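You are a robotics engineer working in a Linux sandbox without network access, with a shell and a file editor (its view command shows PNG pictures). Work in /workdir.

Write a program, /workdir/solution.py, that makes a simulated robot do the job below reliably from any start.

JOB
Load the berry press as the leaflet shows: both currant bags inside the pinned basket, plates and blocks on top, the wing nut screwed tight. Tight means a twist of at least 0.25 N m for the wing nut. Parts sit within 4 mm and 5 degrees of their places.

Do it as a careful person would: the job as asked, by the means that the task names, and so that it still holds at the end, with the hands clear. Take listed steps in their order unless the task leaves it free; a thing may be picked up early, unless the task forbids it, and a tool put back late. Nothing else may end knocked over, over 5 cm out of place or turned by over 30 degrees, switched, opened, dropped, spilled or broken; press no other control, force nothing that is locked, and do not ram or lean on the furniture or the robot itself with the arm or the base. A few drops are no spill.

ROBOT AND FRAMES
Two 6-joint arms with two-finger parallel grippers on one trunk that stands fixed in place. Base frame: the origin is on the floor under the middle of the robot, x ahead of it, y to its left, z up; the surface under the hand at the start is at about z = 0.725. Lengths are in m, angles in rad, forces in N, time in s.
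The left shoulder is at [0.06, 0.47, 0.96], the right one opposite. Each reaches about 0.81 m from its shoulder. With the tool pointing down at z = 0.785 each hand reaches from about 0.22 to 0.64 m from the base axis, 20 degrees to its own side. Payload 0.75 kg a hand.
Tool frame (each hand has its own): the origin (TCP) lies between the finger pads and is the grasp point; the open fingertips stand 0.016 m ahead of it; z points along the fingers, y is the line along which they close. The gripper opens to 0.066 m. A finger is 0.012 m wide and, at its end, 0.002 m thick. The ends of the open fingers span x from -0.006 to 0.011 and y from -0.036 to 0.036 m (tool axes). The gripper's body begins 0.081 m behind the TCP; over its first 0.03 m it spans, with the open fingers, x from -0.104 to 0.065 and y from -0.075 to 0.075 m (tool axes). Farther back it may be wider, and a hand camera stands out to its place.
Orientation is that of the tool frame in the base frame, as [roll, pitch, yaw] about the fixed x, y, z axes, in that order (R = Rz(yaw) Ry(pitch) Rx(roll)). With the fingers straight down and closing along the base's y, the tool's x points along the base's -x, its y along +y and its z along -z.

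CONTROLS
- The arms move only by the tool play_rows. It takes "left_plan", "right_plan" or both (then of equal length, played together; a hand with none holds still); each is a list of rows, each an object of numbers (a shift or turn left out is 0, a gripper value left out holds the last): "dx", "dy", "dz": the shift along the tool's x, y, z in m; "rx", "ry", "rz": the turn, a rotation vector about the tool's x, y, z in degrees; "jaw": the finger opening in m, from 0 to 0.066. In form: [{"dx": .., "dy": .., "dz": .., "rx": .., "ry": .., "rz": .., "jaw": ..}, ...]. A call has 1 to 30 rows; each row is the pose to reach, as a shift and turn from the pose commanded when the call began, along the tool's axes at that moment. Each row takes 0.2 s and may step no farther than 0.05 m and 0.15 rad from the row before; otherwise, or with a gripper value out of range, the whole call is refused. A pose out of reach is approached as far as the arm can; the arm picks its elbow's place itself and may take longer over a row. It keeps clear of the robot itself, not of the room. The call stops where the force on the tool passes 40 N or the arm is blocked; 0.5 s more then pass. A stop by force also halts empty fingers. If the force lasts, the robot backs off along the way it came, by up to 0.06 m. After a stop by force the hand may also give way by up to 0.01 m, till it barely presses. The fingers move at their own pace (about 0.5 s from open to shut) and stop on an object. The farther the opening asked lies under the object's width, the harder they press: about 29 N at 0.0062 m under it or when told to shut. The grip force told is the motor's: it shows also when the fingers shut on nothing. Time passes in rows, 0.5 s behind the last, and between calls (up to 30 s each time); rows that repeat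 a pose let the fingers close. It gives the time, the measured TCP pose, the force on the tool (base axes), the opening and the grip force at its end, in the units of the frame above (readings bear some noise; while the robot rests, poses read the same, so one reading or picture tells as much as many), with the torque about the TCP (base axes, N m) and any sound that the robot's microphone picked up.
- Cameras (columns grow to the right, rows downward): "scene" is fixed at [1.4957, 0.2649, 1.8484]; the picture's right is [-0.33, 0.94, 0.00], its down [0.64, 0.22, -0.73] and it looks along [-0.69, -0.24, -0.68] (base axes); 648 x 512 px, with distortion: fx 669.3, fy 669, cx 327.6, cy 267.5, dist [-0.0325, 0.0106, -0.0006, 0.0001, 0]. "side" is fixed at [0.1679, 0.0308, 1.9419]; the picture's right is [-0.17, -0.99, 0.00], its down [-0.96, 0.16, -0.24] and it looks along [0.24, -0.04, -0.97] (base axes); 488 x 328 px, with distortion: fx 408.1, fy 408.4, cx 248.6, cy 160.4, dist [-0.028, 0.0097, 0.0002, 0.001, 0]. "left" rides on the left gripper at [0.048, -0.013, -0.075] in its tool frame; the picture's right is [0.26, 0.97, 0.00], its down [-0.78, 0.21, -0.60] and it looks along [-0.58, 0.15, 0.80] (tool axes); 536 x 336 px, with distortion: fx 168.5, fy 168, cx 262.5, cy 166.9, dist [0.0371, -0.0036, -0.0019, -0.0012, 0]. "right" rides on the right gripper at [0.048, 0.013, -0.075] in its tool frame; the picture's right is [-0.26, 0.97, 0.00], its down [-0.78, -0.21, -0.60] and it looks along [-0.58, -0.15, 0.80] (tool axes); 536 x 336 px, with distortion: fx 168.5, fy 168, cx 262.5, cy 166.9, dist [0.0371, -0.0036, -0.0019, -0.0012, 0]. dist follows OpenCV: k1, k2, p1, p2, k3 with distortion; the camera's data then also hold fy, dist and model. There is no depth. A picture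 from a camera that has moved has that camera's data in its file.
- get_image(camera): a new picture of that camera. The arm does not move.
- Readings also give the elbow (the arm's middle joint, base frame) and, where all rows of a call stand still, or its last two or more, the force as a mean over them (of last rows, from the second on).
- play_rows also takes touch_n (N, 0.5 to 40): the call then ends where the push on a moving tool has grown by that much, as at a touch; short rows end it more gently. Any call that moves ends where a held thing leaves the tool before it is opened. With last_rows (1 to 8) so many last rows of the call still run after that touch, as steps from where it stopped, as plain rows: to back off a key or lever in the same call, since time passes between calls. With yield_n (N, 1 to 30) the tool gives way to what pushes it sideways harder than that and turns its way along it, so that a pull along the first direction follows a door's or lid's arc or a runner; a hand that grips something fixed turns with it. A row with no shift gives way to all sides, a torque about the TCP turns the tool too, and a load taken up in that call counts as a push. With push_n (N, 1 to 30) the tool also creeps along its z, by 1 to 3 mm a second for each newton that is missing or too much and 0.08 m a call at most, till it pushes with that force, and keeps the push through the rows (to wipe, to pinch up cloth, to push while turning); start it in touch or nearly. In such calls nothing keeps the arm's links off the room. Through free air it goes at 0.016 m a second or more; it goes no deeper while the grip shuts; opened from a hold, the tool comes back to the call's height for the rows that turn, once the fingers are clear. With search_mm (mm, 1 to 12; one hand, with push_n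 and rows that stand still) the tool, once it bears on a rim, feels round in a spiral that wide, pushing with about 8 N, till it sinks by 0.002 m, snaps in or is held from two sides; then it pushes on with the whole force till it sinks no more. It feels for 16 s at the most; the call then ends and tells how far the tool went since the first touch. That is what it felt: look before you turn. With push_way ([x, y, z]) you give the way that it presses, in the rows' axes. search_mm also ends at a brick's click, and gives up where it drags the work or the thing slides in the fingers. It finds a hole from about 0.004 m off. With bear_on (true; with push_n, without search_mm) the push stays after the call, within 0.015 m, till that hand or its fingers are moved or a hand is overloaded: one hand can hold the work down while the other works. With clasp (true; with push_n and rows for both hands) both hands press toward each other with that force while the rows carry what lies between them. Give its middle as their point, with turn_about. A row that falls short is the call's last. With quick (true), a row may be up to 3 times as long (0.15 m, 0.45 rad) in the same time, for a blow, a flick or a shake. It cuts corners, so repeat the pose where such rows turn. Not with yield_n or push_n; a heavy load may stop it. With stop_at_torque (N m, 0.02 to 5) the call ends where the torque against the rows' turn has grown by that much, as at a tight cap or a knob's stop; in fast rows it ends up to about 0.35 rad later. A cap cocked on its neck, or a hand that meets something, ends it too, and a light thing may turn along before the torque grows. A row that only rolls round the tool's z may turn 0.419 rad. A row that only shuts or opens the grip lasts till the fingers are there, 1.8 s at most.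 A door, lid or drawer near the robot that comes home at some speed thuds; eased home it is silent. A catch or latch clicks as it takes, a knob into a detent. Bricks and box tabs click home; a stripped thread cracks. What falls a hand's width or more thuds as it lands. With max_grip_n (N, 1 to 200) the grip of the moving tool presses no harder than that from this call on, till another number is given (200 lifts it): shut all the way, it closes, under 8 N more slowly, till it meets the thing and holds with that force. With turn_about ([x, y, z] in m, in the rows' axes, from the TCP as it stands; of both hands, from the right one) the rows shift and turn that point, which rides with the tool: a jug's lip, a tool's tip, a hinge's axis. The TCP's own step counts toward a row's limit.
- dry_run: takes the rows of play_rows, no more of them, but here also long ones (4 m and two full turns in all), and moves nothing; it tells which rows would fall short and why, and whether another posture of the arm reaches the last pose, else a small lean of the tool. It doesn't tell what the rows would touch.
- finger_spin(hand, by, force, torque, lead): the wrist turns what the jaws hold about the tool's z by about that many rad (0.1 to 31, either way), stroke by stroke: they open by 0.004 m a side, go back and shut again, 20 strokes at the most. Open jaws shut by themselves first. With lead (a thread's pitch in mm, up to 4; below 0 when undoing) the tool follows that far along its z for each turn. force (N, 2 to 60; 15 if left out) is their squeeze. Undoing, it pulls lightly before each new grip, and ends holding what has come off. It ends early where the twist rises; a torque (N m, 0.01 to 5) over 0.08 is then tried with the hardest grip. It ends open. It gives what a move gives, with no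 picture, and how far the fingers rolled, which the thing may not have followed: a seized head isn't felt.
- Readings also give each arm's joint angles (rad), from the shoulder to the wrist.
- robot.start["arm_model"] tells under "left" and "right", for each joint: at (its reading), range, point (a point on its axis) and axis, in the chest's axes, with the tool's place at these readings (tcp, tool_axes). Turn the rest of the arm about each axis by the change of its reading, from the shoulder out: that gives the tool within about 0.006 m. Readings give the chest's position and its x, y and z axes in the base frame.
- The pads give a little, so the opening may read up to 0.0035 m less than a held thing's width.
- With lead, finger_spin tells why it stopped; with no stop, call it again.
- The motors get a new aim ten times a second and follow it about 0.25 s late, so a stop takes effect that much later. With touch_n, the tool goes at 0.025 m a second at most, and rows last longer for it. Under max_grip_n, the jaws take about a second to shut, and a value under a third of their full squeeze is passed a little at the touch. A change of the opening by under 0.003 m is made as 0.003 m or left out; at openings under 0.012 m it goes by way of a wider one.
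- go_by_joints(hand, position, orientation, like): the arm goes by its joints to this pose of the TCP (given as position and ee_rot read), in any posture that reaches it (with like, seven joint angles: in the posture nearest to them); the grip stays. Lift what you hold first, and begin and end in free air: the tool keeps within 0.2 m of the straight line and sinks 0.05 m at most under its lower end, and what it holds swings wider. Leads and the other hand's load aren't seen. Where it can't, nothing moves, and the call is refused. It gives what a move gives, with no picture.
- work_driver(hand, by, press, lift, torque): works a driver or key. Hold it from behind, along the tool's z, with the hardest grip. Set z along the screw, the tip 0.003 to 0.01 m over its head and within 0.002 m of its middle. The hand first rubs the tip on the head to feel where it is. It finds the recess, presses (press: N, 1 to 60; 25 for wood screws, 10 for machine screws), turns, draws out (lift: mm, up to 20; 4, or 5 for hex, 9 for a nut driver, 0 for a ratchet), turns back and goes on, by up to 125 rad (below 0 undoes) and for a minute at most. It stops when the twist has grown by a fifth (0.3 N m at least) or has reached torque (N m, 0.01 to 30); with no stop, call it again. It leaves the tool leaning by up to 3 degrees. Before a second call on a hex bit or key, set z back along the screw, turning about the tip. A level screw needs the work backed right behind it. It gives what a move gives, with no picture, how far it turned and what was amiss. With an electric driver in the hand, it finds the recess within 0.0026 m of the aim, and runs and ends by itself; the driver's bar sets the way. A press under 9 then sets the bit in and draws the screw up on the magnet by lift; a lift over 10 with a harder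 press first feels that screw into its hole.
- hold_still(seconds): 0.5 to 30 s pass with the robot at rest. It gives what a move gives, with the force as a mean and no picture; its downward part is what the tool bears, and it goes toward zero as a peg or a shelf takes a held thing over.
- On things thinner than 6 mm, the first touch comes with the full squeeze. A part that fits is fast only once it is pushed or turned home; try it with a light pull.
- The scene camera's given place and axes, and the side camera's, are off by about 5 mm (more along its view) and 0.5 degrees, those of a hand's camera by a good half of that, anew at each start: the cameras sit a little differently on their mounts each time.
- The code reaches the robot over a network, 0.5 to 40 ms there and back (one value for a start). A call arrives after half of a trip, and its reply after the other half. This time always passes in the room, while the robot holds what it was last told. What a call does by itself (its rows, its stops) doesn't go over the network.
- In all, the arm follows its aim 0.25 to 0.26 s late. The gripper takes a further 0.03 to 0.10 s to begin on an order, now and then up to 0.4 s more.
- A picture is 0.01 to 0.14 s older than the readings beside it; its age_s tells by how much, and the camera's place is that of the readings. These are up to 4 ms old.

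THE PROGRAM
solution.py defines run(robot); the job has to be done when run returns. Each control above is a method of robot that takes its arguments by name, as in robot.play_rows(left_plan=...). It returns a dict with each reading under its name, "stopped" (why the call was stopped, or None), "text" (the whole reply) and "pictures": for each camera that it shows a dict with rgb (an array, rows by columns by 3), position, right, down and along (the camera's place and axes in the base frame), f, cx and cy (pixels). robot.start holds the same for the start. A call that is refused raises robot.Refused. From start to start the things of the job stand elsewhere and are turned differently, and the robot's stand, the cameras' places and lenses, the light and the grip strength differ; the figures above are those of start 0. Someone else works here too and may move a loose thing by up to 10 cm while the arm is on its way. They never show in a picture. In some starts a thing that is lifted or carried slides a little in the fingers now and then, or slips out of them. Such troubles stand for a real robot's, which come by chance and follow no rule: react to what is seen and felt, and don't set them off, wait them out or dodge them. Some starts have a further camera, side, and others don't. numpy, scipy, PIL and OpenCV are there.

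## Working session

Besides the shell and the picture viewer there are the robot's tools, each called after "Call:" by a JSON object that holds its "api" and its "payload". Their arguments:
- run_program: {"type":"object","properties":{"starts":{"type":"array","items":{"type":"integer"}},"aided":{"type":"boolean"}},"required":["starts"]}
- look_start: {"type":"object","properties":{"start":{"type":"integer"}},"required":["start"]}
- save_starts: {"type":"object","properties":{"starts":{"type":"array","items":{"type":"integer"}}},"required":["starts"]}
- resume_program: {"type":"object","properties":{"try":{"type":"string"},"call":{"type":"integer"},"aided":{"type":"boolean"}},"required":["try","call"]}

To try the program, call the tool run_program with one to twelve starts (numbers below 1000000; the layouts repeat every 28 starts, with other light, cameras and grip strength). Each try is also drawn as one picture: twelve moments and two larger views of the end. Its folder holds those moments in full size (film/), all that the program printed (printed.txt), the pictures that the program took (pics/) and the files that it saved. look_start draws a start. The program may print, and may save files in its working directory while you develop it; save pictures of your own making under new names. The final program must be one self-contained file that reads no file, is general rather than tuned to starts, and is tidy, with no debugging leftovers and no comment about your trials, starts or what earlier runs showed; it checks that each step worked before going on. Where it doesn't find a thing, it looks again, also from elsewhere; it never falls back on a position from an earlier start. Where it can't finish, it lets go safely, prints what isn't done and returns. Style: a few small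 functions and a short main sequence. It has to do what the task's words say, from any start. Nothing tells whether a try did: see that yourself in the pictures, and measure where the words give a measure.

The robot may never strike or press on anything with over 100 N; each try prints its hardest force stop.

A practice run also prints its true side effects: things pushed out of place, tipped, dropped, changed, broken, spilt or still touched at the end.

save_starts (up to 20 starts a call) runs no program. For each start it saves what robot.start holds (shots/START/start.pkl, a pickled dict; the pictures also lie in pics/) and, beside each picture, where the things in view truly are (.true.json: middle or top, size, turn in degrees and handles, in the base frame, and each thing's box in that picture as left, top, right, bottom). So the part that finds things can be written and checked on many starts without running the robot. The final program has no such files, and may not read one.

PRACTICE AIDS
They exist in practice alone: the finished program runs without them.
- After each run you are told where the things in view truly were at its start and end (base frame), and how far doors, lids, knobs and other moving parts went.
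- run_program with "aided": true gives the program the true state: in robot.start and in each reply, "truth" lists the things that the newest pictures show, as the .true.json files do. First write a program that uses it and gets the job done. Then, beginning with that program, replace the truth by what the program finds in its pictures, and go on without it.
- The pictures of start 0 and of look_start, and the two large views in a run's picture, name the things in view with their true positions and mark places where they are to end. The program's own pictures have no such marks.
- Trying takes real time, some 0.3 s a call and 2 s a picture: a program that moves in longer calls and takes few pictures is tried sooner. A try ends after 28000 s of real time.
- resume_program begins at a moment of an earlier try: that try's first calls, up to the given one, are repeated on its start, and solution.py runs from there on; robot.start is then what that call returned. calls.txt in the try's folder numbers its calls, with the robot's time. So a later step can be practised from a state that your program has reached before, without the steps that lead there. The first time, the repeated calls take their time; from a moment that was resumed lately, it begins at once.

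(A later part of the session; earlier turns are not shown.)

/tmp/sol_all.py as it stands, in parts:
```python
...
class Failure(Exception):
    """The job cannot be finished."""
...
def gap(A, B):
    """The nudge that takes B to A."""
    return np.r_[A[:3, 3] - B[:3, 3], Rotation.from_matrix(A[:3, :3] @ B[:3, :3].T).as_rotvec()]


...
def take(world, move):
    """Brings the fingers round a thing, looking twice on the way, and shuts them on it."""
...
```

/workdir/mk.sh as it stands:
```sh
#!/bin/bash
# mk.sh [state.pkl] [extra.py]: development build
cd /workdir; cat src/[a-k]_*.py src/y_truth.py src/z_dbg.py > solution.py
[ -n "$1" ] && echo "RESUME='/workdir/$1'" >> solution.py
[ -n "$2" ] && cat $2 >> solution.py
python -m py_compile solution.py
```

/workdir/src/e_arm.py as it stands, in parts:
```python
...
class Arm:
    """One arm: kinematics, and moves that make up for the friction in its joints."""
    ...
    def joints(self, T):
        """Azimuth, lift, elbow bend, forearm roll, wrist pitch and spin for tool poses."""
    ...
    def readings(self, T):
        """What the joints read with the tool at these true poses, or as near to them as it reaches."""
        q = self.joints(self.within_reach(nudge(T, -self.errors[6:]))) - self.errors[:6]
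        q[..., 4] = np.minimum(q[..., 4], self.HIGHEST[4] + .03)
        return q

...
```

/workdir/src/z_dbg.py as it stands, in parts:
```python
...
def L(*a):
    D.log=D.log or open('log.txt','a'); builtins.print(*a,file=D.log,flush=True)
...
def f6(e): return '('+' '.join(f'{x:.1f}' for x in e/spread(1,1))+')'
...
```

View /workdir/v/a.png

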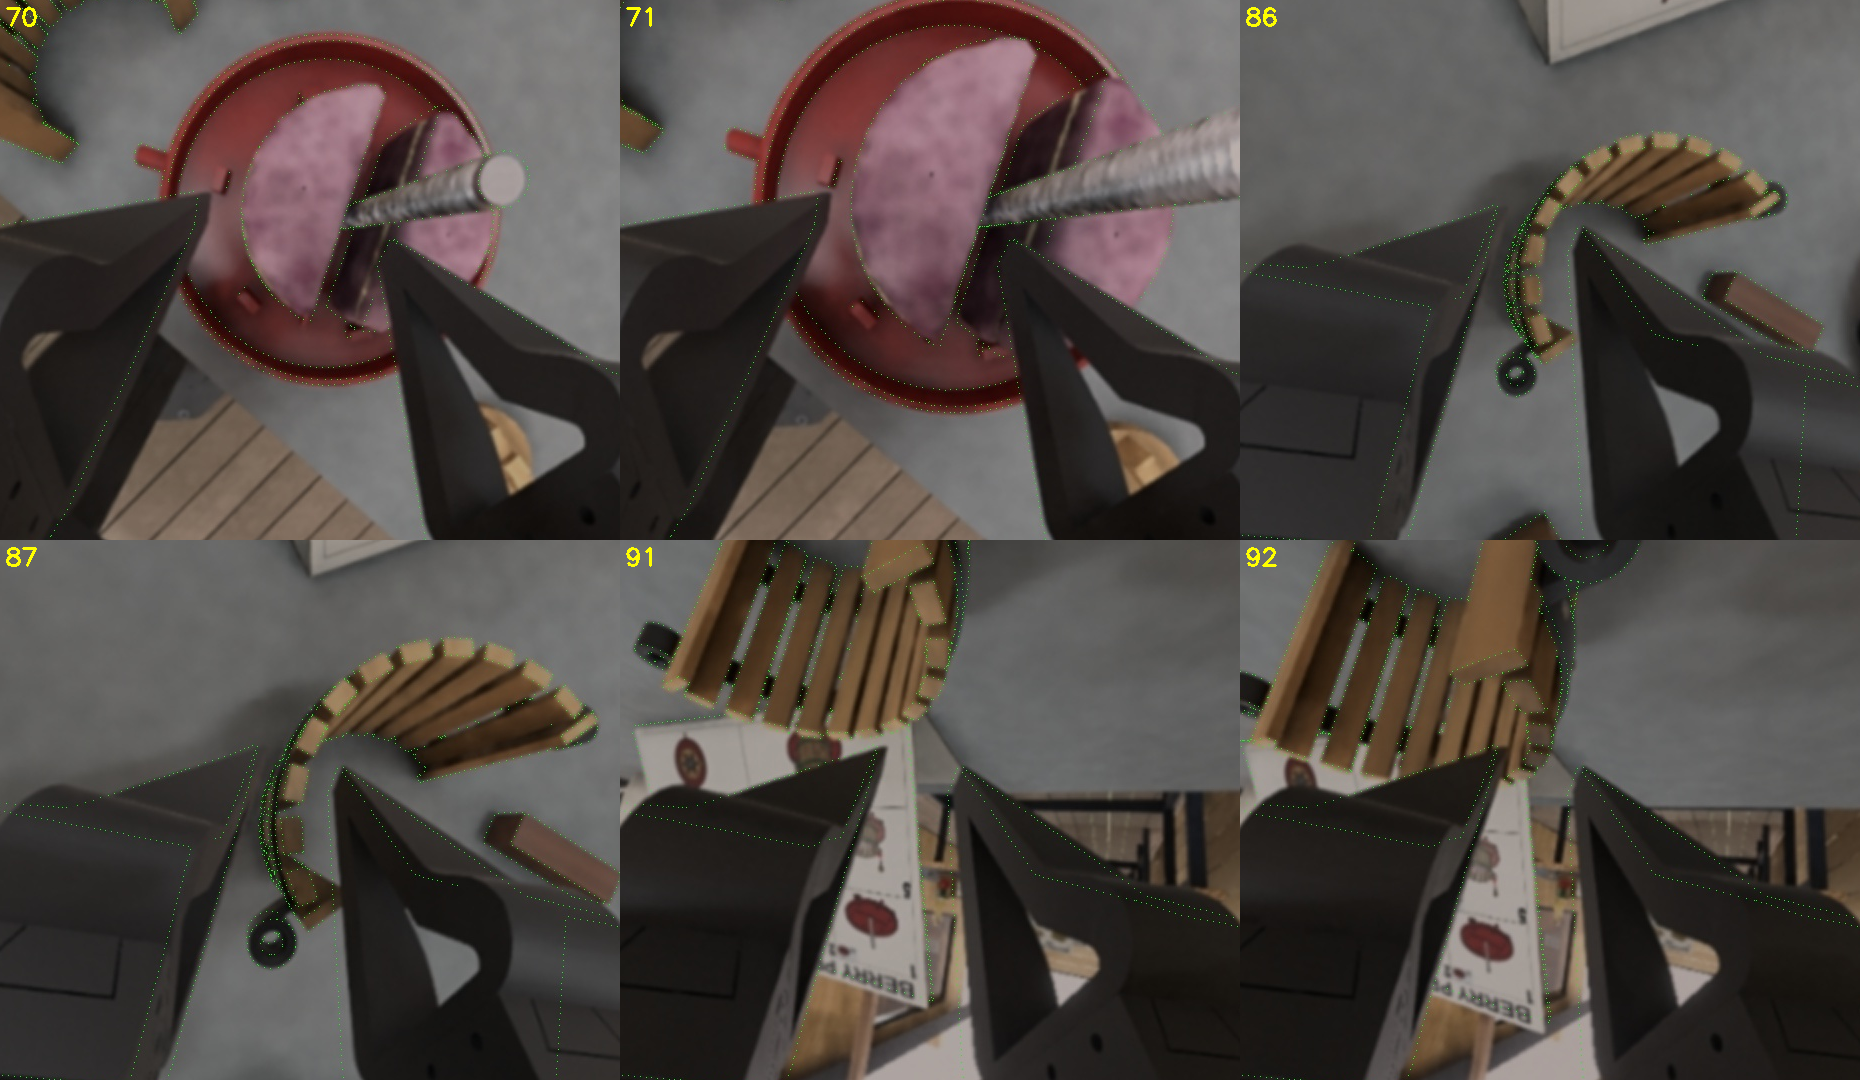

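```bash
cd /workdir; cat src/z_dbg.py; cat dev/rep.py; ls runs/043_start291 | head -50
```

```text
# ================= development harness (not part of the final program)
import pickle, os, time, json, traceback, builtins
np.set_printoptions(suppress=True,precision=2,linewidth=200)
class D: calls=0; n=0; truth=None; pic=None; t0=time.time(); log=None
def L(*a):
    D.log=D.log or open('log.txt','a'); builtins.print(*a,file=D.log,flush=True)
def print(*a): L('PRINT',*a); builtins.print(f'[{D.n}]',*a)
class Spy:
    def __init__(s,r): s.r=r; s.start=r.start; s.Refused=r.Refused
    def __getattr__(s,k):
        f=getattr(s.r,k)
        def g(**kw):
            try: o=f(**kw)
            except s.Refused as e: L('REFUSED',k,e); raise
            D.calls+=1
            if k=='go_by_joints': L('   jump',kw['hand'],np.round(np.array(kw['position'])*1000-np.array(o[kw['hand']+'_position'])*1000))
            if k=='get_image': D.truth=o.get('truth'); D.pic=o['pictures'][kw['camera']]
            elif o.get('stopped'): L('STOP',k,o['stopped'])
            if k=='play_rows': builtins.print(D.calls,D.n,*[np.round(o[h+'_wrist_force']).astype(int) for h in('left','right') if h+'_plan' in kw],file=open('forces.txt','a'))
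            if k!='get_image' and any(w in o.get('text','').lower() for w in('thud','click','crack','sound')): L('SOUND',[l for l in o['text'].split('\n') if any(w in l.lower() for w in('thud','click','crack','sound'))])
            return o
        return g
def f6(e): return '('+' '.join(f'{x:.1f}' for x in e/spread(1,1))+')'
def terr(t):
    c=[gap(t.T,P) for k,P,_ in true_things(D.truth or []) if k==t.kind]
    return min(c,key=lambda e:norm(e[:3])) if c else None
_look=World.look
def look(self,arm,anew=()):
    pre=dict(state=freeze(self),arm=arm.name,anew=[self.things.index(t) for t in anew])
    v=_look(self,arm,anew); D.n+=1; os.makedirs('dbg',exist_ok=True)
    pre.update(pic=D.pic,truth=D.truth); pickle.dump(pre,open(f'dbg/{D.n:03d}.pkl','wb'))
    cv2.imwrite(f'dbg/{D.n:03d}.jpg',overlay(v,self.bodies(arm,self.known()),2)[:620])
    s=' '.join(f"{'*' if t is arm.load else ''}{t.kind[:3]}:{t.fit:.2f}" for t in self.known() if t.fit is not None and (t.clear or t is arm.load or norm((t.middle-arm.true[:3,3])[:2])<.08))
    L(f'{D.n:3d} c{D.calls} {time.time()-D.t0:.0f}s {arm.name[0]}',((arm.true[:3,3]-[0,0,TABLE])*1000).round().astype(int),f'w{arm.width*1000:.1f}',s,
      *(['hand',f6(gap(arm.in_hand,D.hand0))] if arm.load and hasattr(D,'hand0') else []),*(['goal',f6(gap(arm.load.T,D.goal(0)))] if arm.load and getattr(D,'goal',None) else []))
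    return v
World.look=look
def freeze(w):
    return dict(P=w.P.copy(),hints=[tuple(h) for h in w.hints],extent=w.extent,placed={k:w.things.index(t) for k,t in w.placed.items()},calls=D.calls,n=D.n,
      things=[{k:copy(v) for k,v in vars(t).items() if k!='mesh'} for t in w.things],
      arms=[{k:(w.things.index(v) if k=='load' and v else copy(v)) for k,v in vars(a).items() if k not in('robot','reply')} for a in w.arms])
def thaw(w,s):
    w.P,w.extent,w.hints=s['P'],s['extent'],[Hint(*h) for h in s['hints']]; w.placed={k:w.things[i] for k,i in s['placed'].items()}
    for t,d in zip(w.things,s['things']): vars(t).update(d)
    for a,d in zip(w.arms,s['arms']):
        vars(a).update(d); a.load=None if d['load'] is None else w.things[d['load']]
def traced(name,say=None,save=False):
    f=globals().get(name)
    def g(*a,**k):
        if save: pickle.dump(freeze(a[0]),open(f'state_{D.calls}.pkl','wb'))
        L('>>',name,f'c{D.calls}',say(*a,**k) if say else ''); return f(*a,**k)
    g.__name__=name
    if f: globals()[name]=g
def say_move(w,m):
    D.hand0=inv(m.grasp.tool); D.goal=None; t=m.thing.T@m.grasp.tool
    return f"{m.thing.kind} {m.arm.name} cost {m.cost:.1f} seat {m.seat and tuple(m.seat[1:])} contact {apply(m.grasp.tool,PAD[None])[0]*1000} toolz {m.grasp.tool[:3,2].round(2).tolist()} spare {m.spare} rough {m.grasp.rough}"
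def say_lower(w,a,goal,way): D.goal=goal; return ''
def report(w):
    P=[T for k,T,_ in true_things(D.truth or []) if k=='press']
    return ' '.join(f'{k[0]}{k[1]}:'+(f6(gap(inv(P[0])@min([T for kk,T,_ in true_things(D.truth) if kk==t.kind],key=lambda T:norm((T-t.T)[:3,3])),inv(w.things[0].T)@t.T)) if P and terr(t) is not None else '')+'est'+f6(gap(inv(w.things[0].T)@t.T,np.eye(4))) for k,t in list(w.placed.items())[-1:])
_screw0=screw; traced('gauge_pin'); traced('install',None,True); traced('fetch_press'); traced('orient'); traced('screw',None,True); traced('correction'); traced('take',say_move); traced('lower',say_lower); traced('let_go'); traced('put_aside',lambda w,t,k:t.kind); traced('drag',lambda w,p,s:(s*1000,w.press.T[:2,3]*1000)); traced('recover')
_twist=twist
def twist(arm,nut,yaw,end):
    f=arm.follow; rec=[]
    def g(*a,**k):
        try: f(*a,**k)
        finally: rec.append('%.0f:%.2f'%(heading(arm.true@DOWN)/DEG,arm.reply[arm.name+'_ft_torque'][2]))
    arm.follow=g
    try: return _twist(arm,nut,yaw,end)
    finally: del arm.follow; L('   TQ',*rec)
_bad=misfit
def misfit(w,kind,side):
    t=w.placed[kind,side]; r=_bad(w,kind,side); P=[T for k,T,_ in true_things(D.truth or []) if k=='press']; tr=[(T,tt) for k,T,tt in true_things(D.truth or []) if k==kind]
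    s=''
    if P and tr:
        T,tt=min(tr,key=lambda T:norm(apply(T[0],t.mesh.middle[None])[0]-t.middle)); s='true'+f6(gap(inv(P[0])@T,np.eye(4)))+f" tilt {tt.get('tilt')}"
    L('   seat',kind,side,f'{r:.2f}','est'+f6(gap(inv(w.things[0].T)@t.T,np.eye(4))),s); return r
_orient=orient
def orient(w):
    _orient(w); L('   press',f6(terr(w.press)) if terr(w.press) is not None else '')
_run,_survey=run,survey
RESUME=None
def survey(w):
    if RESUME:
        s=pickle.load(open(RESUME,'rb')); thaw(w,s); D.calls,D.n=s['calls'],s['n']
        for a in w.arms: a.note(w.robot.start) if a.name+'_position' in w.robot.start else None
    else: _survey(w); L('survey',*[t.kind+f6(terr(t)) for t in w.known() if terr(t) is not None])
    return True
def run(robot):
    try: _run(Spy(robot))
    except Exception: print(traceback.format_exc()[-900:])
    L('END',f'{time.time()-D.t0:.0f}s')
from lib import *
exec(open('/workdir/src/z_dbg.py').read().split('def freeze')[0].split('_look=World.look')[0].replace("def print(*a)","def _p(*a)"))
exec('def freeze'+open('/workdir/src/z_dbg.py').read().split('def freeze')[1].split('def traced')[0])
class Fake: pass
START=pickle.load(open('/workdir/shots/0/start.pkl','rb'))
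def load(run,n):
    """World just before look n; returns W, arm, anew, truth"""
    d=pickle.load(open(f'/workdir/runs/{run}/dbg/{n:03d}.pkl','rb'))
    rb=Fake(); rb.start=START; A=[Arm(rb,h) for h in('left','right')]; W=World(rb,A); thaw(W,d['state'])
    arm=[a for a in A if a.name==d['arm']][0]
    rb.get_image=lambda camera:dict(pictures={camera:d['pic']})
    D.truth=d['truth']
    for a in A:
        if not a.greys and hasattr(a,'grey'): a.greys=list(greys_of(run,a.name))
    return W,arm,[W.things[i] for i in d['anew']],true_things(d['truth'] or [])
def trace_identify(W,TT):
    ident=W.identify
    def identify(*a):
        f=ident(*a)
        if f.T is not None:
            m=apply(f.T,SHAPES[f.kind].middle[None])[0]; d=min([(norm((apply(P,SHAPES[k].middle[None])[0]-m)[:2]),k) for k,P,_ in TT] or [(0,'')])
            print('   id',f.kind,m[:2].round(3),round(f.score,2),round(f.gain),f.whole,'near',d[1],round(d[0]*1000))
        return f
    W.identify=identify
def crop(view,bodies,centre,radius,z=4):
    part=view.window(centre,radius); return overlay(part,bodies,z)
def chain(run,n0,n1,each):
    """replays looks n0..n1 with the present code; load is set as in the recorded states"""
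    W,arm,anew,TT=load(run,n0)
    for n in range(n0,n1+1):
        W2,a2,anew,TT=load(run,n); arm=[a for a in W.arms if a.name==a2.name][0]
        arm.read,arm.width,arm.robot=a2.read,a2.width,a2.robot
        if a2.load and not arm.load:
            arm.load=W.things[W2.things.index(a2.load)]; each('grip',W,arm,a2,TT)
        if not a2.load and arm.load: W.loosen(arm.load,arm.load.T,spread(1.5,2)); arm.load=None
        v=W.look(arm,[W.things[W2.things.index(t)] for t in anew]); each(n,W,arm,v,TT)
def truth_of(t,TT):
    c=[(T,tt) for k,T,tt in TT if k==t.kind]
    return min(c,key=lambda T:norm((T[0]-t.T)[:3,3])) if c else (None,None)

_G={}
def greys_of(run,name):
    if (run,name) not in _G:
        G=[]
        for n in (range(1,8) if name=='left' else range(8,15)):
            d=pickle.load(open(f'/workdir/runs/{run}/dbg/{n:03d}.pkl','rb')); G.append(View(d['pic'],G).grey)
        _G[run,name]=G*3
    return _G[run,name]
calls.txt
dbg
film
film.png
forces.txt
log.txt
pics
printed.txt
solution.py
state_1024.pkl
state_106.pkl
state_1069.pkl
state_1115.pkl
state_138.pkl
state_164.pkl
state_186.pkl
state_216.pkl
state_233.pkl
state_268.pkl
state_299.pkl
state_31.pkl
state_333.pkl
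state_359.pkl
state_393.pkl
state_435.pkl
state_469.pkl
state_501.pkl
state_533.pkl
state_54.pkl
state_563.pkl
state_568.pkl
state_613.pkl
state_659.pkl
state_704.pkl
state_750.pkl
state_795.pkl
state_841.pkl
state_886.pkl
state_932.pkl
state_978.pkl
```

```bash
cd /workdir; cat > dev/x_take.py <<'EOF'

_line=Arm.line
def line(self,goal,pace=.02,free=True):
    _line(self,goal,pace,free)
    L('   line',self.name,free,'miss',f6(gap(self.true,goal)),'q',np.degrees(self.joints(self.read)).round(1),'want',np.degrees(self.readings(goal[None])[0]).round(1),'sent',np.degrees(self.joints(self.sent)).round(1),'F',np.round(self.reply[self.name+'_wrist_force']))
Arm.line=line
_rec=recover
def recover(w):
    _rec(w); raise Failure('end of test')
_carry=carry
def carry(w,m):
    take(w,m); raise Failure('taken')
EOF
./mk.sh runs/043_start291/state_216.pkl dev/x_take.py; cat src/g_grasp.py src/i_job.py src/k_run.py
```

```text
# ---------------------------------------------------------------- places on the press

FLOOR, THREAD = TABLE + 33.6 * MM, TABLE + 168.4 * MM
# The parts in the leaflet's order, with their sides of the press. Side 1 is the spout's.
SIDES = dict(bag=(0, 1), black=(0,), green=(1,), pin=(0, 1), plate=(0, 1), block=(0, 1), nut=(0,))
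TURNS = dict(pin=range(0, 360, 20), block=(0, 180), nut=range(0, 360, 20))
BAG_PLAY = np.array([1.5 * MM, 1.5 * MM, 1.5 * DEG])  # How far a bag may be off before its half has to follow it.
Seat = namedtuple("Seat", "kind side degrees")


def seats(kind, sides):
    return [Seat(kind, side, degrees) for side in sides for degrees in TURNS.get(kind, (0,))]


def place(world, kind, side):
    """Where a part belongs."""
    x, z = dict(pin=(77, 91.3), plate=(0, 106), block=(21, 133.6), nut=(0, 168.4)).get(kind, (0, 33.6))
    press = world.press.T
    return flat(*press[:2, 3], heading(press) + side * np.pi) @ shift(x * MM, 0, z * MM)


def seat_pose(world, seat, height=0):
    """Where to bring a part, while it is that high (mm): as near to its place as the parts that are in allow."""
    kind, side, degrees = seat
    T, sign = place(world, kind, side), 1 - 2 * side

    def point(name, x=0, y=0, z=0):
        return apply(world.placed[name].T, MM * np.array([[x, y, z]]))[0]

    if kind == "bag":
        T = T @ shift(y=.7 * MM)  # Room for a finger between the bags.
    elif kind in HALVES and height > 20:
        x, y, _ = apply(inv(T), point(("bag", side), z=66)[None])[0]
        off = np.array([x, y, heading(inv(T) @ world.placed["bag", side].T)])
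        T = T @ flat(*off - off.clip(-BAG_PLAY, BAG_PLAY), 0)
    elif kind == "pin":
        T[:2, 3] = (point(("black", 0), 77 * sign, z=84) + 2 * point(("green", 1), -77 * sign, z=98))[:2] / 3
    elif kind == "plate":
        T[:2, 3] = (T[:2, 3] + point((("black", 0), ("green", 1))[side], z=90)[:2]) / 2
    elif kind == "block":
        a, b = point(("plate", 0), 21 * sign, 29, 27.6), point(("plate", 1), -21 * sign, 29, 27.6)
        x, _, z = apply(inv(T), (a + b)[None] / 2)[0]
        T = flat(*(T @ shift(x / 2))[:2, 3], np.arctan2(b[0] - a[0], a[1] - b[1]), T[2, 3] + z)
    return T @ turn(z=degrees * DEG)


def misfit(world, kind, side):
    """How far a part is from its place, with 1 for as much as may pass."""
    thing, goal = world.placed[kind, side], place(world, kind, side)
    marks = thing.mesh.middle[None] if kind in ("pin", "nut") else thing.mesh.crown
    miss = min((apply(thing.T, marks) - apply(goal @ turn(z=angle), marks) for angle in (0, np.pi)), key=norm) / MM
    return max(norm(miss.mean(0)) / (3.5 + 1.5 * (kind == "pin")), norm(miss, axis=1).max() / (5.5 + (kind == "bag")))


# ---------------------------------------------------------------- grasps

# tool is a pose in the thing's frame. Rough grasps serve only to shift a thing on the table.
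Grasp = namedtuple("Grasp", "tool width cost rough")
Option = namedtuple("Option", "cost arm grasp where spare")
Move = namedtuple("Move", "cost thing arm grasp spare where seat")
NO_MOVE, RELAY_COST = Move(np.inf, *[None] * 6), 1.5


def grasps(width, contacts, leans=range(-45, 46, 5), skews=(0,), rough=False):
    """Contacts are x, y, z (mm), the turn of the closing line from the thing's y (degrees), and a cost."""
    return [Grasp(pose(np.array(point) * MM) @ turn(z=(yaw + flip) * DEG) @ DOWN @ turn(y=lean * DEG)
                  @ turn(x=skew * DEG) @ pose(-PAD), width * MM, cost + (skew / 12) ** 2, rough or skew != 0)
            for *point, yaw, cost in contacts for flip in (0, 180) for lean in leans for skew in skews]


def on_arc(radius, height, angles, cost):
    return [(-radius * np.sin(a * DEG), radius * np.cos(a * DEG), height, a, (a / cost) ** 2) for a in angles]


SKEWED = dict(leans=range(-40, 41, 20), skews=(-24, -16, -8, 8, 16, 24))
HALF_GRASPS = grasps(8, on_arc(61, 86, np.arange(-3, 4) * 15.2, 35))
GRASPS = dict(
    bag=grasps(43, [(x, 31 - x * x / 220, 58, -x / 4, (x / 20) ** 2) for x in range(-24, 25, 6)])
    + grasps(43, [(0, 31, 52, 0, 0)], **SKEWED),
    black=HALF_GRASPS,
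    green=HALF_GRASPS,
    plate=grasps(14, [(x, 29, 22, 0, (x / 30) ** 2) for x in range(-30, 31, 6)])
    + grasps(18, [(0, 29, 32.5, 90, 1)], rough=True) + grasps(14, [(0, 29, 25, 0, 0)], **SKEWED),
    block=grasps(22, [(0, y, 17, 90, (y / 30) ** 2) for y in range(-30, 31, 6)])
    + grasps(22, [(0, 0, 17, 90, 0)], **SKEWED),
    nut=grasps(31, [(0, 0, 25, a, (a / 60) ** 2) for a in (-30, -15, 0, 15, 30)])
    + grasps(31, [(0, 0, 27, 0, 0)], **SKEWED),
    pin=grasps(16, [(0, 0, 52, 90, 0)], [0, -15, -30, -45, -49, -53, -57, -61, -65])
    + grasps(16, [(0, 0, 51, 90, 0)], [*range(-130, -49, 10), *range(50, 131, 10)], range(-18, 19, 6), True)
    + grasps(6, [(0, 0, z, 90, 1) for z in (22, 32)], [*range(-120, -59, 15), *range(60, 121, 15)], rough=True))
# A toppled half is taken across one of its edge boards, and is set down on its foot.
RIGHTING = [g for z, lean in ((34, 50), (34, 57), (43, 64), (48, 70), (53, 75))
            for g in grasps(17, [(x, 4, z, 90, 0) for x in (-56.5, 56.5)], (-lean, lean), (-8, 0, 8), True)
            if g.tool[1, 2] > 0]
# A long part should not stick out of the camera's picture.
GRASPS["block"] = [g._replace(cost=g.cost + (max(inv(g.tool)[0, 3] - .012, 0) / .012) ** 2) for g in GRASPS["block"]]
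SPARE, TIGHT_SPARE = 16 * MM, 5 * MM


def present_grasp(arm):
    return Grasp(inv(arm.in_hand), arm.width, 0, False)


def posture_cost(arm, tools):
    """A cost for straining the arm and for leaning the tool."""
    return strain(arm, tools) + .5 * (np.arccos(-tools[..., 2, 2].clip(-1, 1)) / (40 * DEG)) ** 2


def crowding(terrain, arm, tools, opening):
    """A cost for how near the arm comes to things on its way down to tool poses."""
    points = apply(tools, hand_points(opening))
    close = [terrain.room(points, margin * MM) < least * MM for margin, least in ((1.5, 0), (3, 1), (4.5, 2), (7.5, 3))]
    return np.select([terrain.room(arm.forearm(tools), .035) < 0] + close, [np.inf, np.inf, 1.5, .6, .2], 0)


def distrust(thing, tools):
    """A cost for grasps that are like those which went wrong with this thing."""
    return sum(np.exp(-((tools - tool) ** 2 * [4, 4, 4, 4000]).sum((1, 2))) for tool in thing.mishaps)


def options(world, thing, poses, taking, usable=None, arms=None):
    """The ways to take a thing from these poses, or to seat it at them; the cheapest first."""
    terrain, found = Terrain(world, [thing]), []
    usable = usable or (RIGHTING if toppled(thing.kind, poses[0]) else GRASPS[thing.kind])
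    usable = [g for g in usable if taking or not g.rough]
    for width, group in groupby(usable, attrgetter("width")):
        group = list(group)
        holds = np.array([g.tool for g in group])
        for T, arm, spare in product(poses, arms or world.arms, (SPARE, SPARE / 2) if taking else (TIGHT_SPARE,)):
            tools = T @ holds
            costs = posture_cost(arm, tools) + strain(arm, shift(z=.04) @ tools) + .8 * (spare == SPARE / 2)
            costs += distrust(thing, holds) / 2
            within = np.flatnonzero(costs < np.inf)
            costs[within] += crowding(terrain, arm, tools[within], width + spare)
            found += [Option(cost + g.cost / 2, arm, g, T, spare) for cost, g in zip(costs, group) if cost < np.inf]
    return sorted(found, key=attrgetter("cost"))


def free_spots(world, thing, terrain, keep_out):
    """Poses of rest on the table with room all round."""
    others = np.concatenate([keep_out] + [apply(t.T, t.mesh.cloud)[:, :2] for t in world.known() if t is not thing])
    tree, rest, grid = cKDTree(others), resting(thing.kind), table_grid(.03).reshape(-1, 3)
    grid = grid[terrain.room(grid[:, None], .03) > 0]
    poses = np.array([flat(x, y, yaw * DEG) @ rest for x, y, _ in grid for yaw in range(0, 360, 20)])
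    points = apply(poses, thing.mesh.cloud[::len(thing.mesh.cloud) // 80])[..., :2]
    low, high = world.extent
    inside = ((points > low) & (points < high)).all((1, 2))
    return poses[inside][tree.query(points[inside], distance_upper_bound=.02)[0].min(1) > .02]


def stopover(world, thing, picks, places=(), keep_out=np.empty((0, 2))):
    """The best move to a free spot of the table from which one of the places can be served."""
    legs = [varied(ends, resting(thing.kind)) for ends in ((picks, places) if places else (picks,))]
    terrain = Terrain(world, [thing])
    spots = free_spots(world, thing, terrain, keep_out)
    if not all(legs) or not len(spots):
        return NO_MOVE
    costs = [np.array([o.cost + posture_cost(o.arm, spots @ o.grasp.tool) for o in ends]) for ends in legs]
    ways = 3 * norm(spots[:, :2, 3] - thing.T[:2, 3], axis=1)

    def best(ends, costs, spot):
        likely = [ends[k]._replace(cost=costs[k]) for k in np.argsort(costs)[:4]]
        return min((o._replace(cost=o.cost + crowding(terrain, o.arm, spot @ o.grasp.tool, o.grasp.width + SPARE))
                    for o in likely), key=attrgetter("cost"))

    move, least = NO_MOVE, ways + sum(c.min(0) for c in costs)
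    for k in np.argsort(least)[:300]:
        if least[k] < move.cost:
            first, *_ = ends = [best(ends, c[:, k], spots[k]) for ends, c in zip(legs, costs)]
            cost = ways[k] + sum(o.cost for o in ends)
            if cost < move.cost:
                move = Move(cost, thing, first.arm, first.grasp, first.spare, spots[k], None)
    return move


def varied(found, rest):
    """Of each arm the best options, unlike in their slant, that keep the hand over the table for a thing at rest."""
    clear = [o for o in found if apply(rest @ o.grasp.tool, HAND)[:, 2].min() > 0]
    best = {(o.arm, *np.round(o.grasp.tool[:3, 1:3] * 5).ravel()): o for o in clear[::-1]}.values()
    ranked = sorted(best, key=attrgetter("cost"))
    return [o for arm in {o.arm for o in ranked} for o in [o for o in ranked if o.arm is arm][:30]]


def plan(world, thing, seats):
    """The best next move of a thing toward one of the seats."""
    poses = [seat_pose(world, seat) for seat in seats]
    picks, places = options(world, thing, [thing.T], True), options(world, thing, poses, False)
    if not picks or not places:
        return NO_MOVE
    taking, seat_of = {(o.arm, id(o.grasp)): o for o in picks[::-1]}, dict(zip(map(id, poses), seats))
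    moves = [NO_MOVE] + [Move(pick.cost + o.cost, thing, o.arm, o.grasp, pick.spare, o.where, seat_of[id(o.where)])
                         for o in places if (pick := taking.get((o.arm, id(o.grasp))))]
    if min(move.cost for move in moves) > picks[0].cost + places[0].cost + RELAY_COST:
        move = stopover(world, thing, picks, places)
        moves.append(move._replace(cost=move.cost + RELAY_COST))
    return min(moves, key=attrgetter("cost"))


# ---------------------------------------------------------------- the job

SNUG, TIGHT = .16, .55  # Readings in N m, with an allowance for the friction in the wrist.
LONGEST_LEAD = .04  # How far the command may run ahead of the soft arm when it pulls.


def look_over(world):
    """Looks at the parts on the press from two sides. Gives, for each one in sight, how well it fits at best."""
    arm, fits = min(world.arms, key=lambda arm: norm((arm.true - world.press.T)[:2, 3])), {}
    for thing in world.placed.values():
        world.loosen(thing, thing.T, spread(1, 1), thing.T @ pose(thing.mesh.middle))
    for yaw in (-.8, .8):
        view = look_at(world, world.press.T[:3, 3] + [0, 0, .12], .13, [arm], yaw=yaw)
        for bag in world.known("bag") if view and ("green", 1) not in world.placed else ():
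            if not bag.loose and bag.fit is not None and bag.fit < .5 * GOOD_FIT["bag"]:  # A half may have shoved it.
                world.refit(arm, view, bag, bag.T @ pose(bag.mesh.middle), (0, 0, 1), spread((8, 8, 1), (1, 1, 3)))
        fits.update({t: max(t.fit, fits.get(t, 0)) for t in world.placed.values() if t.fit is not None})
    return fits


def correction(world):
    """Checks the parts that went in last. Gives the move to seat one anew that sits badly, if it can be taken."""
    fits, latest = look_over(world), max((kind for kind, _ in world.placed), key=list(SIDES).index)
    for side in SIDES[latest]:
        thing = world.placed.get((latest, side))
        if thing in fits and fits[thing] < .05:
            world.lose(thing, thing.middle)
            raise Trouble(f"the {latest} is not in its place")
        if thing and thing.corrections < 2 and misfit(world, latest, side) > 1:
            move = plan(world, thing, seats(latest, [side]))
            if move.thing:
                print(f"The {latest} sits badly and is taken again.")
                thing.corrections += 1
                return move


def next_move(world):
    """The move that brings the next part into its place, or to where it can be taken there. None if all are in."""
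    for kind in SIDES:
        if free := seats(kind, [side for side in SIDES[kind] if (kind, side) not in world.placed]):
            thing = min(at_hand(world, kind), key=lambda t: plan(world, t, free).cost)
            inspect(world, thing)
            move = plan(world, thing, free)
            if move.thing is None:
                raise Trouble(f"no way to bring the {kind} to its place")
            return move


def install(world):
    """One step of loading the press. Tells whether all parts are in."""
    if not world.placed and not fetch_press(world):
        return False
    move = world.placed and correction(world) or next_move(world)
    if move:
        carry(world, move)
    return not move


def fork(arm, nut, yaw, height=0.0):
    """The tool's pose with the open fingers astride the nut's hub, leaning as far as the arm's reach demands."""
    x, y, _ = nut.T[:3, 3] - arm.shoulder
    lean = max(1 - .55 / norm((x, y)), 0) / arm.hand
    return pose(nut.T[:3, 3] + [0, 0, .02 + height]) @ turn(lean * y, -lean * x) @ turn(z=yaw) @ DOWN @ pose(-PAD)


def twist(arm, nut, yaw, end):
    """Turns the fork to a heading, in small steps once the nut resists. Tells whether it bears a firm twist."""
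    torques = [0]
    while yaw > end and min(torques[-2:]) < TIGHT:
        yaw -= (0 if torques[-1] > TIGHT else 2 if max(torques[-4:]) > SNUG else 6) * DEG
        arm.follow([fork(arm, nut, yaw)], False)
        torques.append(arm.reply[arm.name + "_ft_torque"][2])
    return min(torques[-2:]) >= TIGHT


def screw(world):
    """Turns the nut on by half a turn: the open fingers push its wings round. Tells whether it is tight."""
    nut = world.placed["nut", 0]
    arm = min(world.arms, key=lambda arm: norm((nut.T[:3, 3] - arm.shoulder)[:2]))
    spin, yaw = min(((arm.joints(fork(arm, nut, yaw))[5] + 2.7) % (2 * np.pi) - 2.7, yaw)
                    for yaw in heading(nut.T) + np.array([0, np.pi]))
    arm.jaw = .05
    travel(world, arm, fork(arm, nut, yaw, .033))
    world.look(arm)
    arm.line(fork(arm, nut, yaw), free=False)
    if arm.true[2, 3] > fork(arm, nut, yaw)[2, 3] + .008:
        nut.T = nut.T @ turn(z=90 * DEG)
        raise Trouble("the fingers did not get down between the nut's wings")
    world.tight = twist(arm, nut, yaw, yaw + spin - 2.5)
    yaw = heading(arm.true @ DOWN)
    nut.T = flat(*nut.T[:2, 3], yaw + 59 * DEG, nut.T[2, 3] - .8 * MM)
    world.loosen(nut, nut.T, spread((0, 0, 1), (0, 0, 3)))
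    clear = fork(arm, nut, yaw + .5)
    arm.follow(straight(arm.true, clear) + straight(clear, shift(z=.033) @ clear), False)
    world.look(arm)
    return world.tight


def persist(world, step, limit):
    """Repeats a step until it tells that it is through, clearing the hands after each trouble."""
    troubles = 0
    for _ in range(limit):
        try:
            if troubles:
                recover(world)
            if step(world):
                return
            troubles = 0
        except (Trouble, world.robot.Refused) as trouble:
            troubles += 1
            if troubles > 7:
                raise Failure(trouble)
            print("Trying again:", trouble)
    raise Failure(f"the step '{step.__name__}' does not come to an end")


def in_the_way(world, points):
    """The things, but for the press, that lie near some points. Points without a height stand for all heights."""
    tree = cKDTree(points)
    return [t for t in world.known() if t.kind != "press"
            and tree.query(apply(t.T, t.mesh.cloud[::3])[:, :tree.m], distance_upper_bound=.02)[0].min() < .014]


def swept(press, spot):
    """Points of the table that the press covers on its way to a spot."""
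    outline = apply(press.T, press.mesh.cloud[::25])[:, :2]
    return np.concatenate([outline + (spot - press.T[:2, 3]) * t for t in np.linspace(.2, 1, 6)])


def best_spot(world):
    """Where the press should stand for both arms to work on it, weighed against the effort of getting it there."""
    here = world.press.T[:2, 3]

    def cost(spot):
        far = np.array([norm(spot - arm.shoulder[:2]) for arm in world.arms])
        effort = 0
        if spot is not here:
            blockers = in_the_way(world, swept(world.press, spot))
            effort = .7 + 4 * norm(spot - here) + sum(1 if t.kind in GRASPS else np.inf for t in blockers)
        return (((far - .58).clip(0) / .045) ** 2).sum() + (max(far.min() - .575, 0) / .02) ** 2 + effort

    nearest = max(world.extent[0][0] + .065, .37)
    others = [np.array([nearest + x, y]) for x in np.arange(0, .12, .02) for y in np.arange(-.1, .09, .02)]
    return min([here] + others, key=cost)


def rim_grasp(world, spot):
    """The best way to pinch the tray's rim for a pull to a spot, and the points that the hand passes in that pull."""
    press, terrain = world.press, Terrain(world, [world.press])
    x, y = inv(press.T)[:2, :2] @ (spot - press.T[:2, 3])
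    track, ahead = np.array([press.T @ shift(x * t, y * t) for t in np.linspace(0, 1, 15)]), np.arctan2(-x, y) / DEG
    rim = [(*point, a, ((a - ahead) / 8) ** 2) for *point, a, _ in on_arc(98, 43, ahead + np.arange(-15, 16, 5), 1)]
    picks = options(world, press, [press.T], True, grasps(4, rim, range(-40, 41, 10), (-16, -8, 0, 8, 16)))
    if not picks:
        raise Trouble("the press is out of reach")

    def passed(pick):
        return apply(track @ pick.grasp.tool, hand_points(pick.grasp.width)).reshape(-1, 3)

    def cost(pick):
        return pick.cost + min(posture_cost(pick.arm, track[-1] @ pick.grasp.tool), 5)

    pick = min(sorted(picks, key=cost)[:300], key=lambda o: cost(o) + 3 * (terrain.room(passed(o), .014) < .012))
    return pick, passed(pick)


def drag(world, pick, spot):
    """Pulls the press along the table by its rim, as far toward a spot as the hand gets freely."""
    press, arm = world.press, pick.arm
    take(world, Move(0, press, arm, pick.grasp, pick.spare, None, None))
    goal, arm.load, lead = arm.true, None, 0
    for _ in range(25):
        start, rest = arm.true, spot - world.press.T[:2, 3]
        step = rest / norm(rest) * min(norm(rest), .02)
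        room = Terrain(world, [press]).room(apply(shift(*step) @ start, hand_points(arm.width)), .0075)
        if norm(rest) < .012 or arm.width < .0005 or arm.margin(start) < 0 or room < .002:
            break
        goal[:2, 3] = start[:2, 3] + step * (1 + lead / norm(step))
        arm.line(goal, .01, free=False)
        gained = (arm.true - start)[:2, 3]
        if lead == LONGEST_LEAD and norm(gained) < .003:
            break
        lead, press.T = min(norm((goal - arm.true)[:2, 3]), LONGEST_LEAD), shift(*gained) @ press.T
        world.loosen(press, press.T, spread((4, 4, 0), (0, 0, 5)))
        world.look(arm)
    arm.jump(arm.read)
    press.mishaps.pop()
    let_go(world, arm)


def hemmed_in(world, spot):
    """The parts that could not be taken any more once the basket stands at a spot."""
    later, yaw = copy(world), heading(world.press.T)
    later.things = press, black, green = [copy(t) for t in world.things if t.kind in ("press", *HALVES)]
    press.T, black.T, green.T = flat(*spot, yaw), flat(*spot, yaw, FLOOR), flat(*spot, yaw + np.pi, FLOOR)
    return [t for t in world.known("pin", "plate", "block", "nut")
            if norm(t.middle[:2] - spot) < .2 and not options(later, t, [t.T], True)]


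def put_aside(world, thing, keep_out):
    inspect(world, thing)
    move = stopover(world, thing, options(world, thing, [thing.T], True), keep_out=keep_out)
    if move.thing is None:
        raise Trouble(f"no room to put the {thing.kind} aside")
    carry(world, move)


def orient(world):
    """Looks round the press till the spout shows, since the tray looks much the same from six sides."""
    for yaw, (x, y), arm in product((0, 1.2), ((-.1, 0), (0, -.1), (0, .1), (.1, 0)), world.arms):
        view = look_at(world, world.press.middle + [x, y, 0], .22, [arm], yaw=yaw)
        angle = view and world.spout_heading(arm, view)
        if angle is not None:
            world.put(world.press, flat(*world.press.T[:2, 3], angle), ON_TABLE)
            return world.update(arm, view)
    raise Trouble("the spout is not to be seen")


def fetch_press(world):
    """One step toward having the press where both arms reach it. Tells whether it is there."""
    press, = at_hand(world, "press")
    inspect(world, press)
    spot = best_spot(world)
    there, ground = norm(spot - press.T[:2, 3]) < .02, swept(press, spot)
    blockers = ([] if there else in_the_way(world, ground)) + hemmed_in(world, spot)
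    keep_out = np.r_[ground, spot + 1.3 * (ground[-len(ground) // 6:] - spot)]
    if not there and not blockers:
        pick, passed = rim_grasp(world, spot)
        blockers = [t for t in in_the_way(world, passed) if t.kind in GRASPS]
        keep_out = np.r_[keep_out, passed[passed[:, 2] < TABLE + .11, :2]]
    if blockers:
        put_aside(world, blockers[0], keep_out)
    elif there:
        orient(world)
    else:
        drag(world, pick, spot)
    return there and not blockers


def verify(world):
    """Has a last look at the loaded press, and tells what is amiss."""
    look_over(world)
    for kind, side in world.placed:
        if kind != "nut" and misfit(world, kind, side) > 1.5:
            print(f"Not sure that the {kind} sits well.")
    if world.placed["nut", 0].T[2, 3] > THREAD - 7 * MM:
        print("Not done: the nut is tight, but not down on the blocks.")
    return True


def withdraw(world):
    recover(world)
    for arm in world.arms:
        travel(world, arm, home(arm))
    return True


def run(robot):
    world = World(robot, [Arm(robot, name) for name in ("left", "right")])
    try:
        persist(world, survey, 3)
        persist(world, install, 50)
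        persist(world, screw, 24)
        persist(world, verify, 3)
    except Exception as failure:
        left = [kind for kind in SIDES for side in SIDES[kind] if (kind, side) not in world.placed]
        print(f"Not done: {failure}. Still to go in: {', '.join(left) or 'nothing'}. Nut tight: {world.tight}.")
    with suppress(Exception):
        persist(world, withdraw, 3)
```

Call:
{"api": "resume_program", "payload": {"try": "043_start291", "call": 216, "aided": true}}

```text
start 291: the program ran to its end; ended at 496 s after 19 calls; force stops 0; side effects: none; picture: runs/044_start291/film.png
truly, at the start (base frame, m): berry press middle [0.538, -0.006, 0.812], turned -174.0 degrees; black-banded basket half middle [0.632, 0.252, 0.775], turned -87.0 degrees; green-banded basket half middle [0.375, 0.173, 0.775], turned 3.0 degrees; currant bag middle [0.597, -0.231, 0.761], turned 27.0 degrees; pressing plate middle [0.616, -0.416, 0.742], turned -131.0 degrees; pressing block middle [0.351, 0.037, 0.737], turned 57.0 degrees; locking pin middle [0.341, 0.429, 0.733], turned 9.0 degrees; currant bag middle [0.365, -0.337, 0.761], turned 1.0 degrees; pressing plate middle [0.383, -0.227, 0.742], turned -97.0 degrees; pressing block middle [0.481, -0.347, 0.737], turned 171.0 degrees; locking pin middle [0.532, 0.262, 0.733], turned -118.0 degrees; wing nut middle [0.35, 0.28, 0.745], turned 99.0 degrees; pin holder middle [0.44, 0.385, 0.742], turned 0.0 degrees
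truly, at the end (base frame, m): berry press middle [0.403, 0.006, 0.812], turned -152.0 degrees; black-banded basket half middle [0.63, 0.251, 0.775], turned -86.0 degrees; green-banded basket half middle [0.375, 0.173, 0.775], turned 3.0 degrees; currant bag middle [0.391, 0.026, 0.795], turned 27.0 degrees; pressing plate middle [0.616, -0.416, 0.742], turned -131.0 degrees; pressing block middle [0.523, 0.153, 0.737], turned -59.0 degrees; locking pin middle [0.341, 0.429, 0.733], turned 9.0 degrees; currant bag middle [0.425, -0.032, 0.795], turned -154.0 degrees; pressing plate middle [0.383, -0.227, 0.742], turned -97.0 degrees; pressing block middle [0.481, -0.347, 0.737], turned 171.0 degrees; locking pin middle [0.532, 0.262, 0.733], turned -118.0 degrees; wing nut middle [0.35, 0.28, 0.745], turned 99.0 degrees; pin holder middle [0.44, 0.385, 0.742], turned 0.0 degrees; blackcurrant bottle middle [0.89, 0.55, 0.855], turned -100.0 degrees; leaflet middle [0.834, -0.013, 0.858], turned -94.0 degrees
[87] Trying again: the fingers did not get round the black
[87] Not done: end of test. Still to go in: black, green, pin, pin, plate, plate, block, block, nut. Nut tight: False.
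```

```bash
cd /workdir; cut -c1-260 runs/044_start291/log.txt | tail -22
```

```text
>> install c216 
>> correction c216 
 83 c220 157s r [396 -34 247] w66.0 pre:0.43 bag:0.54 bag:0.50 blo:0.75
 84 c222 161s r [406 -13 250] w66.0 pre:0.44 bag:0.61 bag:0.44 blo:0.76
   seat bag 0 0.76 est(-3.3 1.3 34.7 -0.6 0.9 -1.5) true(-2.7 2.9 34.5 0.0 0.0 -2.0) tilt 0
   seat bag 1 0.80 est(2.0 -0.9 33.8 0.0 0.5 -179.3) true(1.8 -1.3 34.5 0.0 0.0 179.0) tilt 0
 85 c225 167s l [622 302 251] w63.5 bla:0.60
>> take c225 black left cost 2.9 seat (0, 0) contact [-43.58  42.68  86.  ] toolz [0.45, 0.46, -0.77] spare 0.016 rough False
 86 c228 173s l [647 302 139] w24.5 bla:0.51 blo:0.70
   line left True miss (0.1 0.1 -1.5 0.0 0.1 -0.2) q [ -10.1   37.2   69.9  -43.1   31.4 -113.2] want [ -10.1   37.5   70.1  -43.    31.2 -113.4] sent [ -10.2   37.8   70.1  -43.2   31.  -113.1] F [2. 1. 3.]
 87 c230 174s l [646 298 109] w24.5 bla:0.50
   line left False miss (2.3 -0.8 8.4 -0.4 -0.5 0.4) q [ -10.2   36.1   70.2  -45.9   29.7 -110.6] want [ -10.1   35.4   70.4  -46.3   29.6 -109.7] sent [ -10.3   35.8   70.5  -46.5   29.3 -109.5] F [0. 1. 8.]
PRINT Trying again: the fingers did not get round the black
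>> recover c231 
>> let_go c231 
   line left False miss (0.9 -0.9 -0.6 0.2 -0.4 -0.6) q [ -10.2   40.4   69.2  -39.2   34.  -117. ] want [ -10.2   40.6   69.4  -38.9   34.  -117.9] sent [ -10.3   43.    68.4  -38.6   34.2 -118. ] F [ 0. -1. -5.]
PRINT Not done: end of test. Still to go in: black, green, pin, pin, plate, plate, block, block, nut. Nut tight: False.
>> recover c233 
>> let_go c233 
   line left False miss (1.3 0.7 -1.7 0.3 -0.0 -0.1) q [ -10.2   44.3   65.9  -31.7   39.8 -125.6] want [ -10.2   44.6   66.3  -32.1   39.7 -125.6] sent [ -10.3   47.1   65.3  -31.8   39.9 -125.7] F [-2. -1. -6.]
END 176s
```

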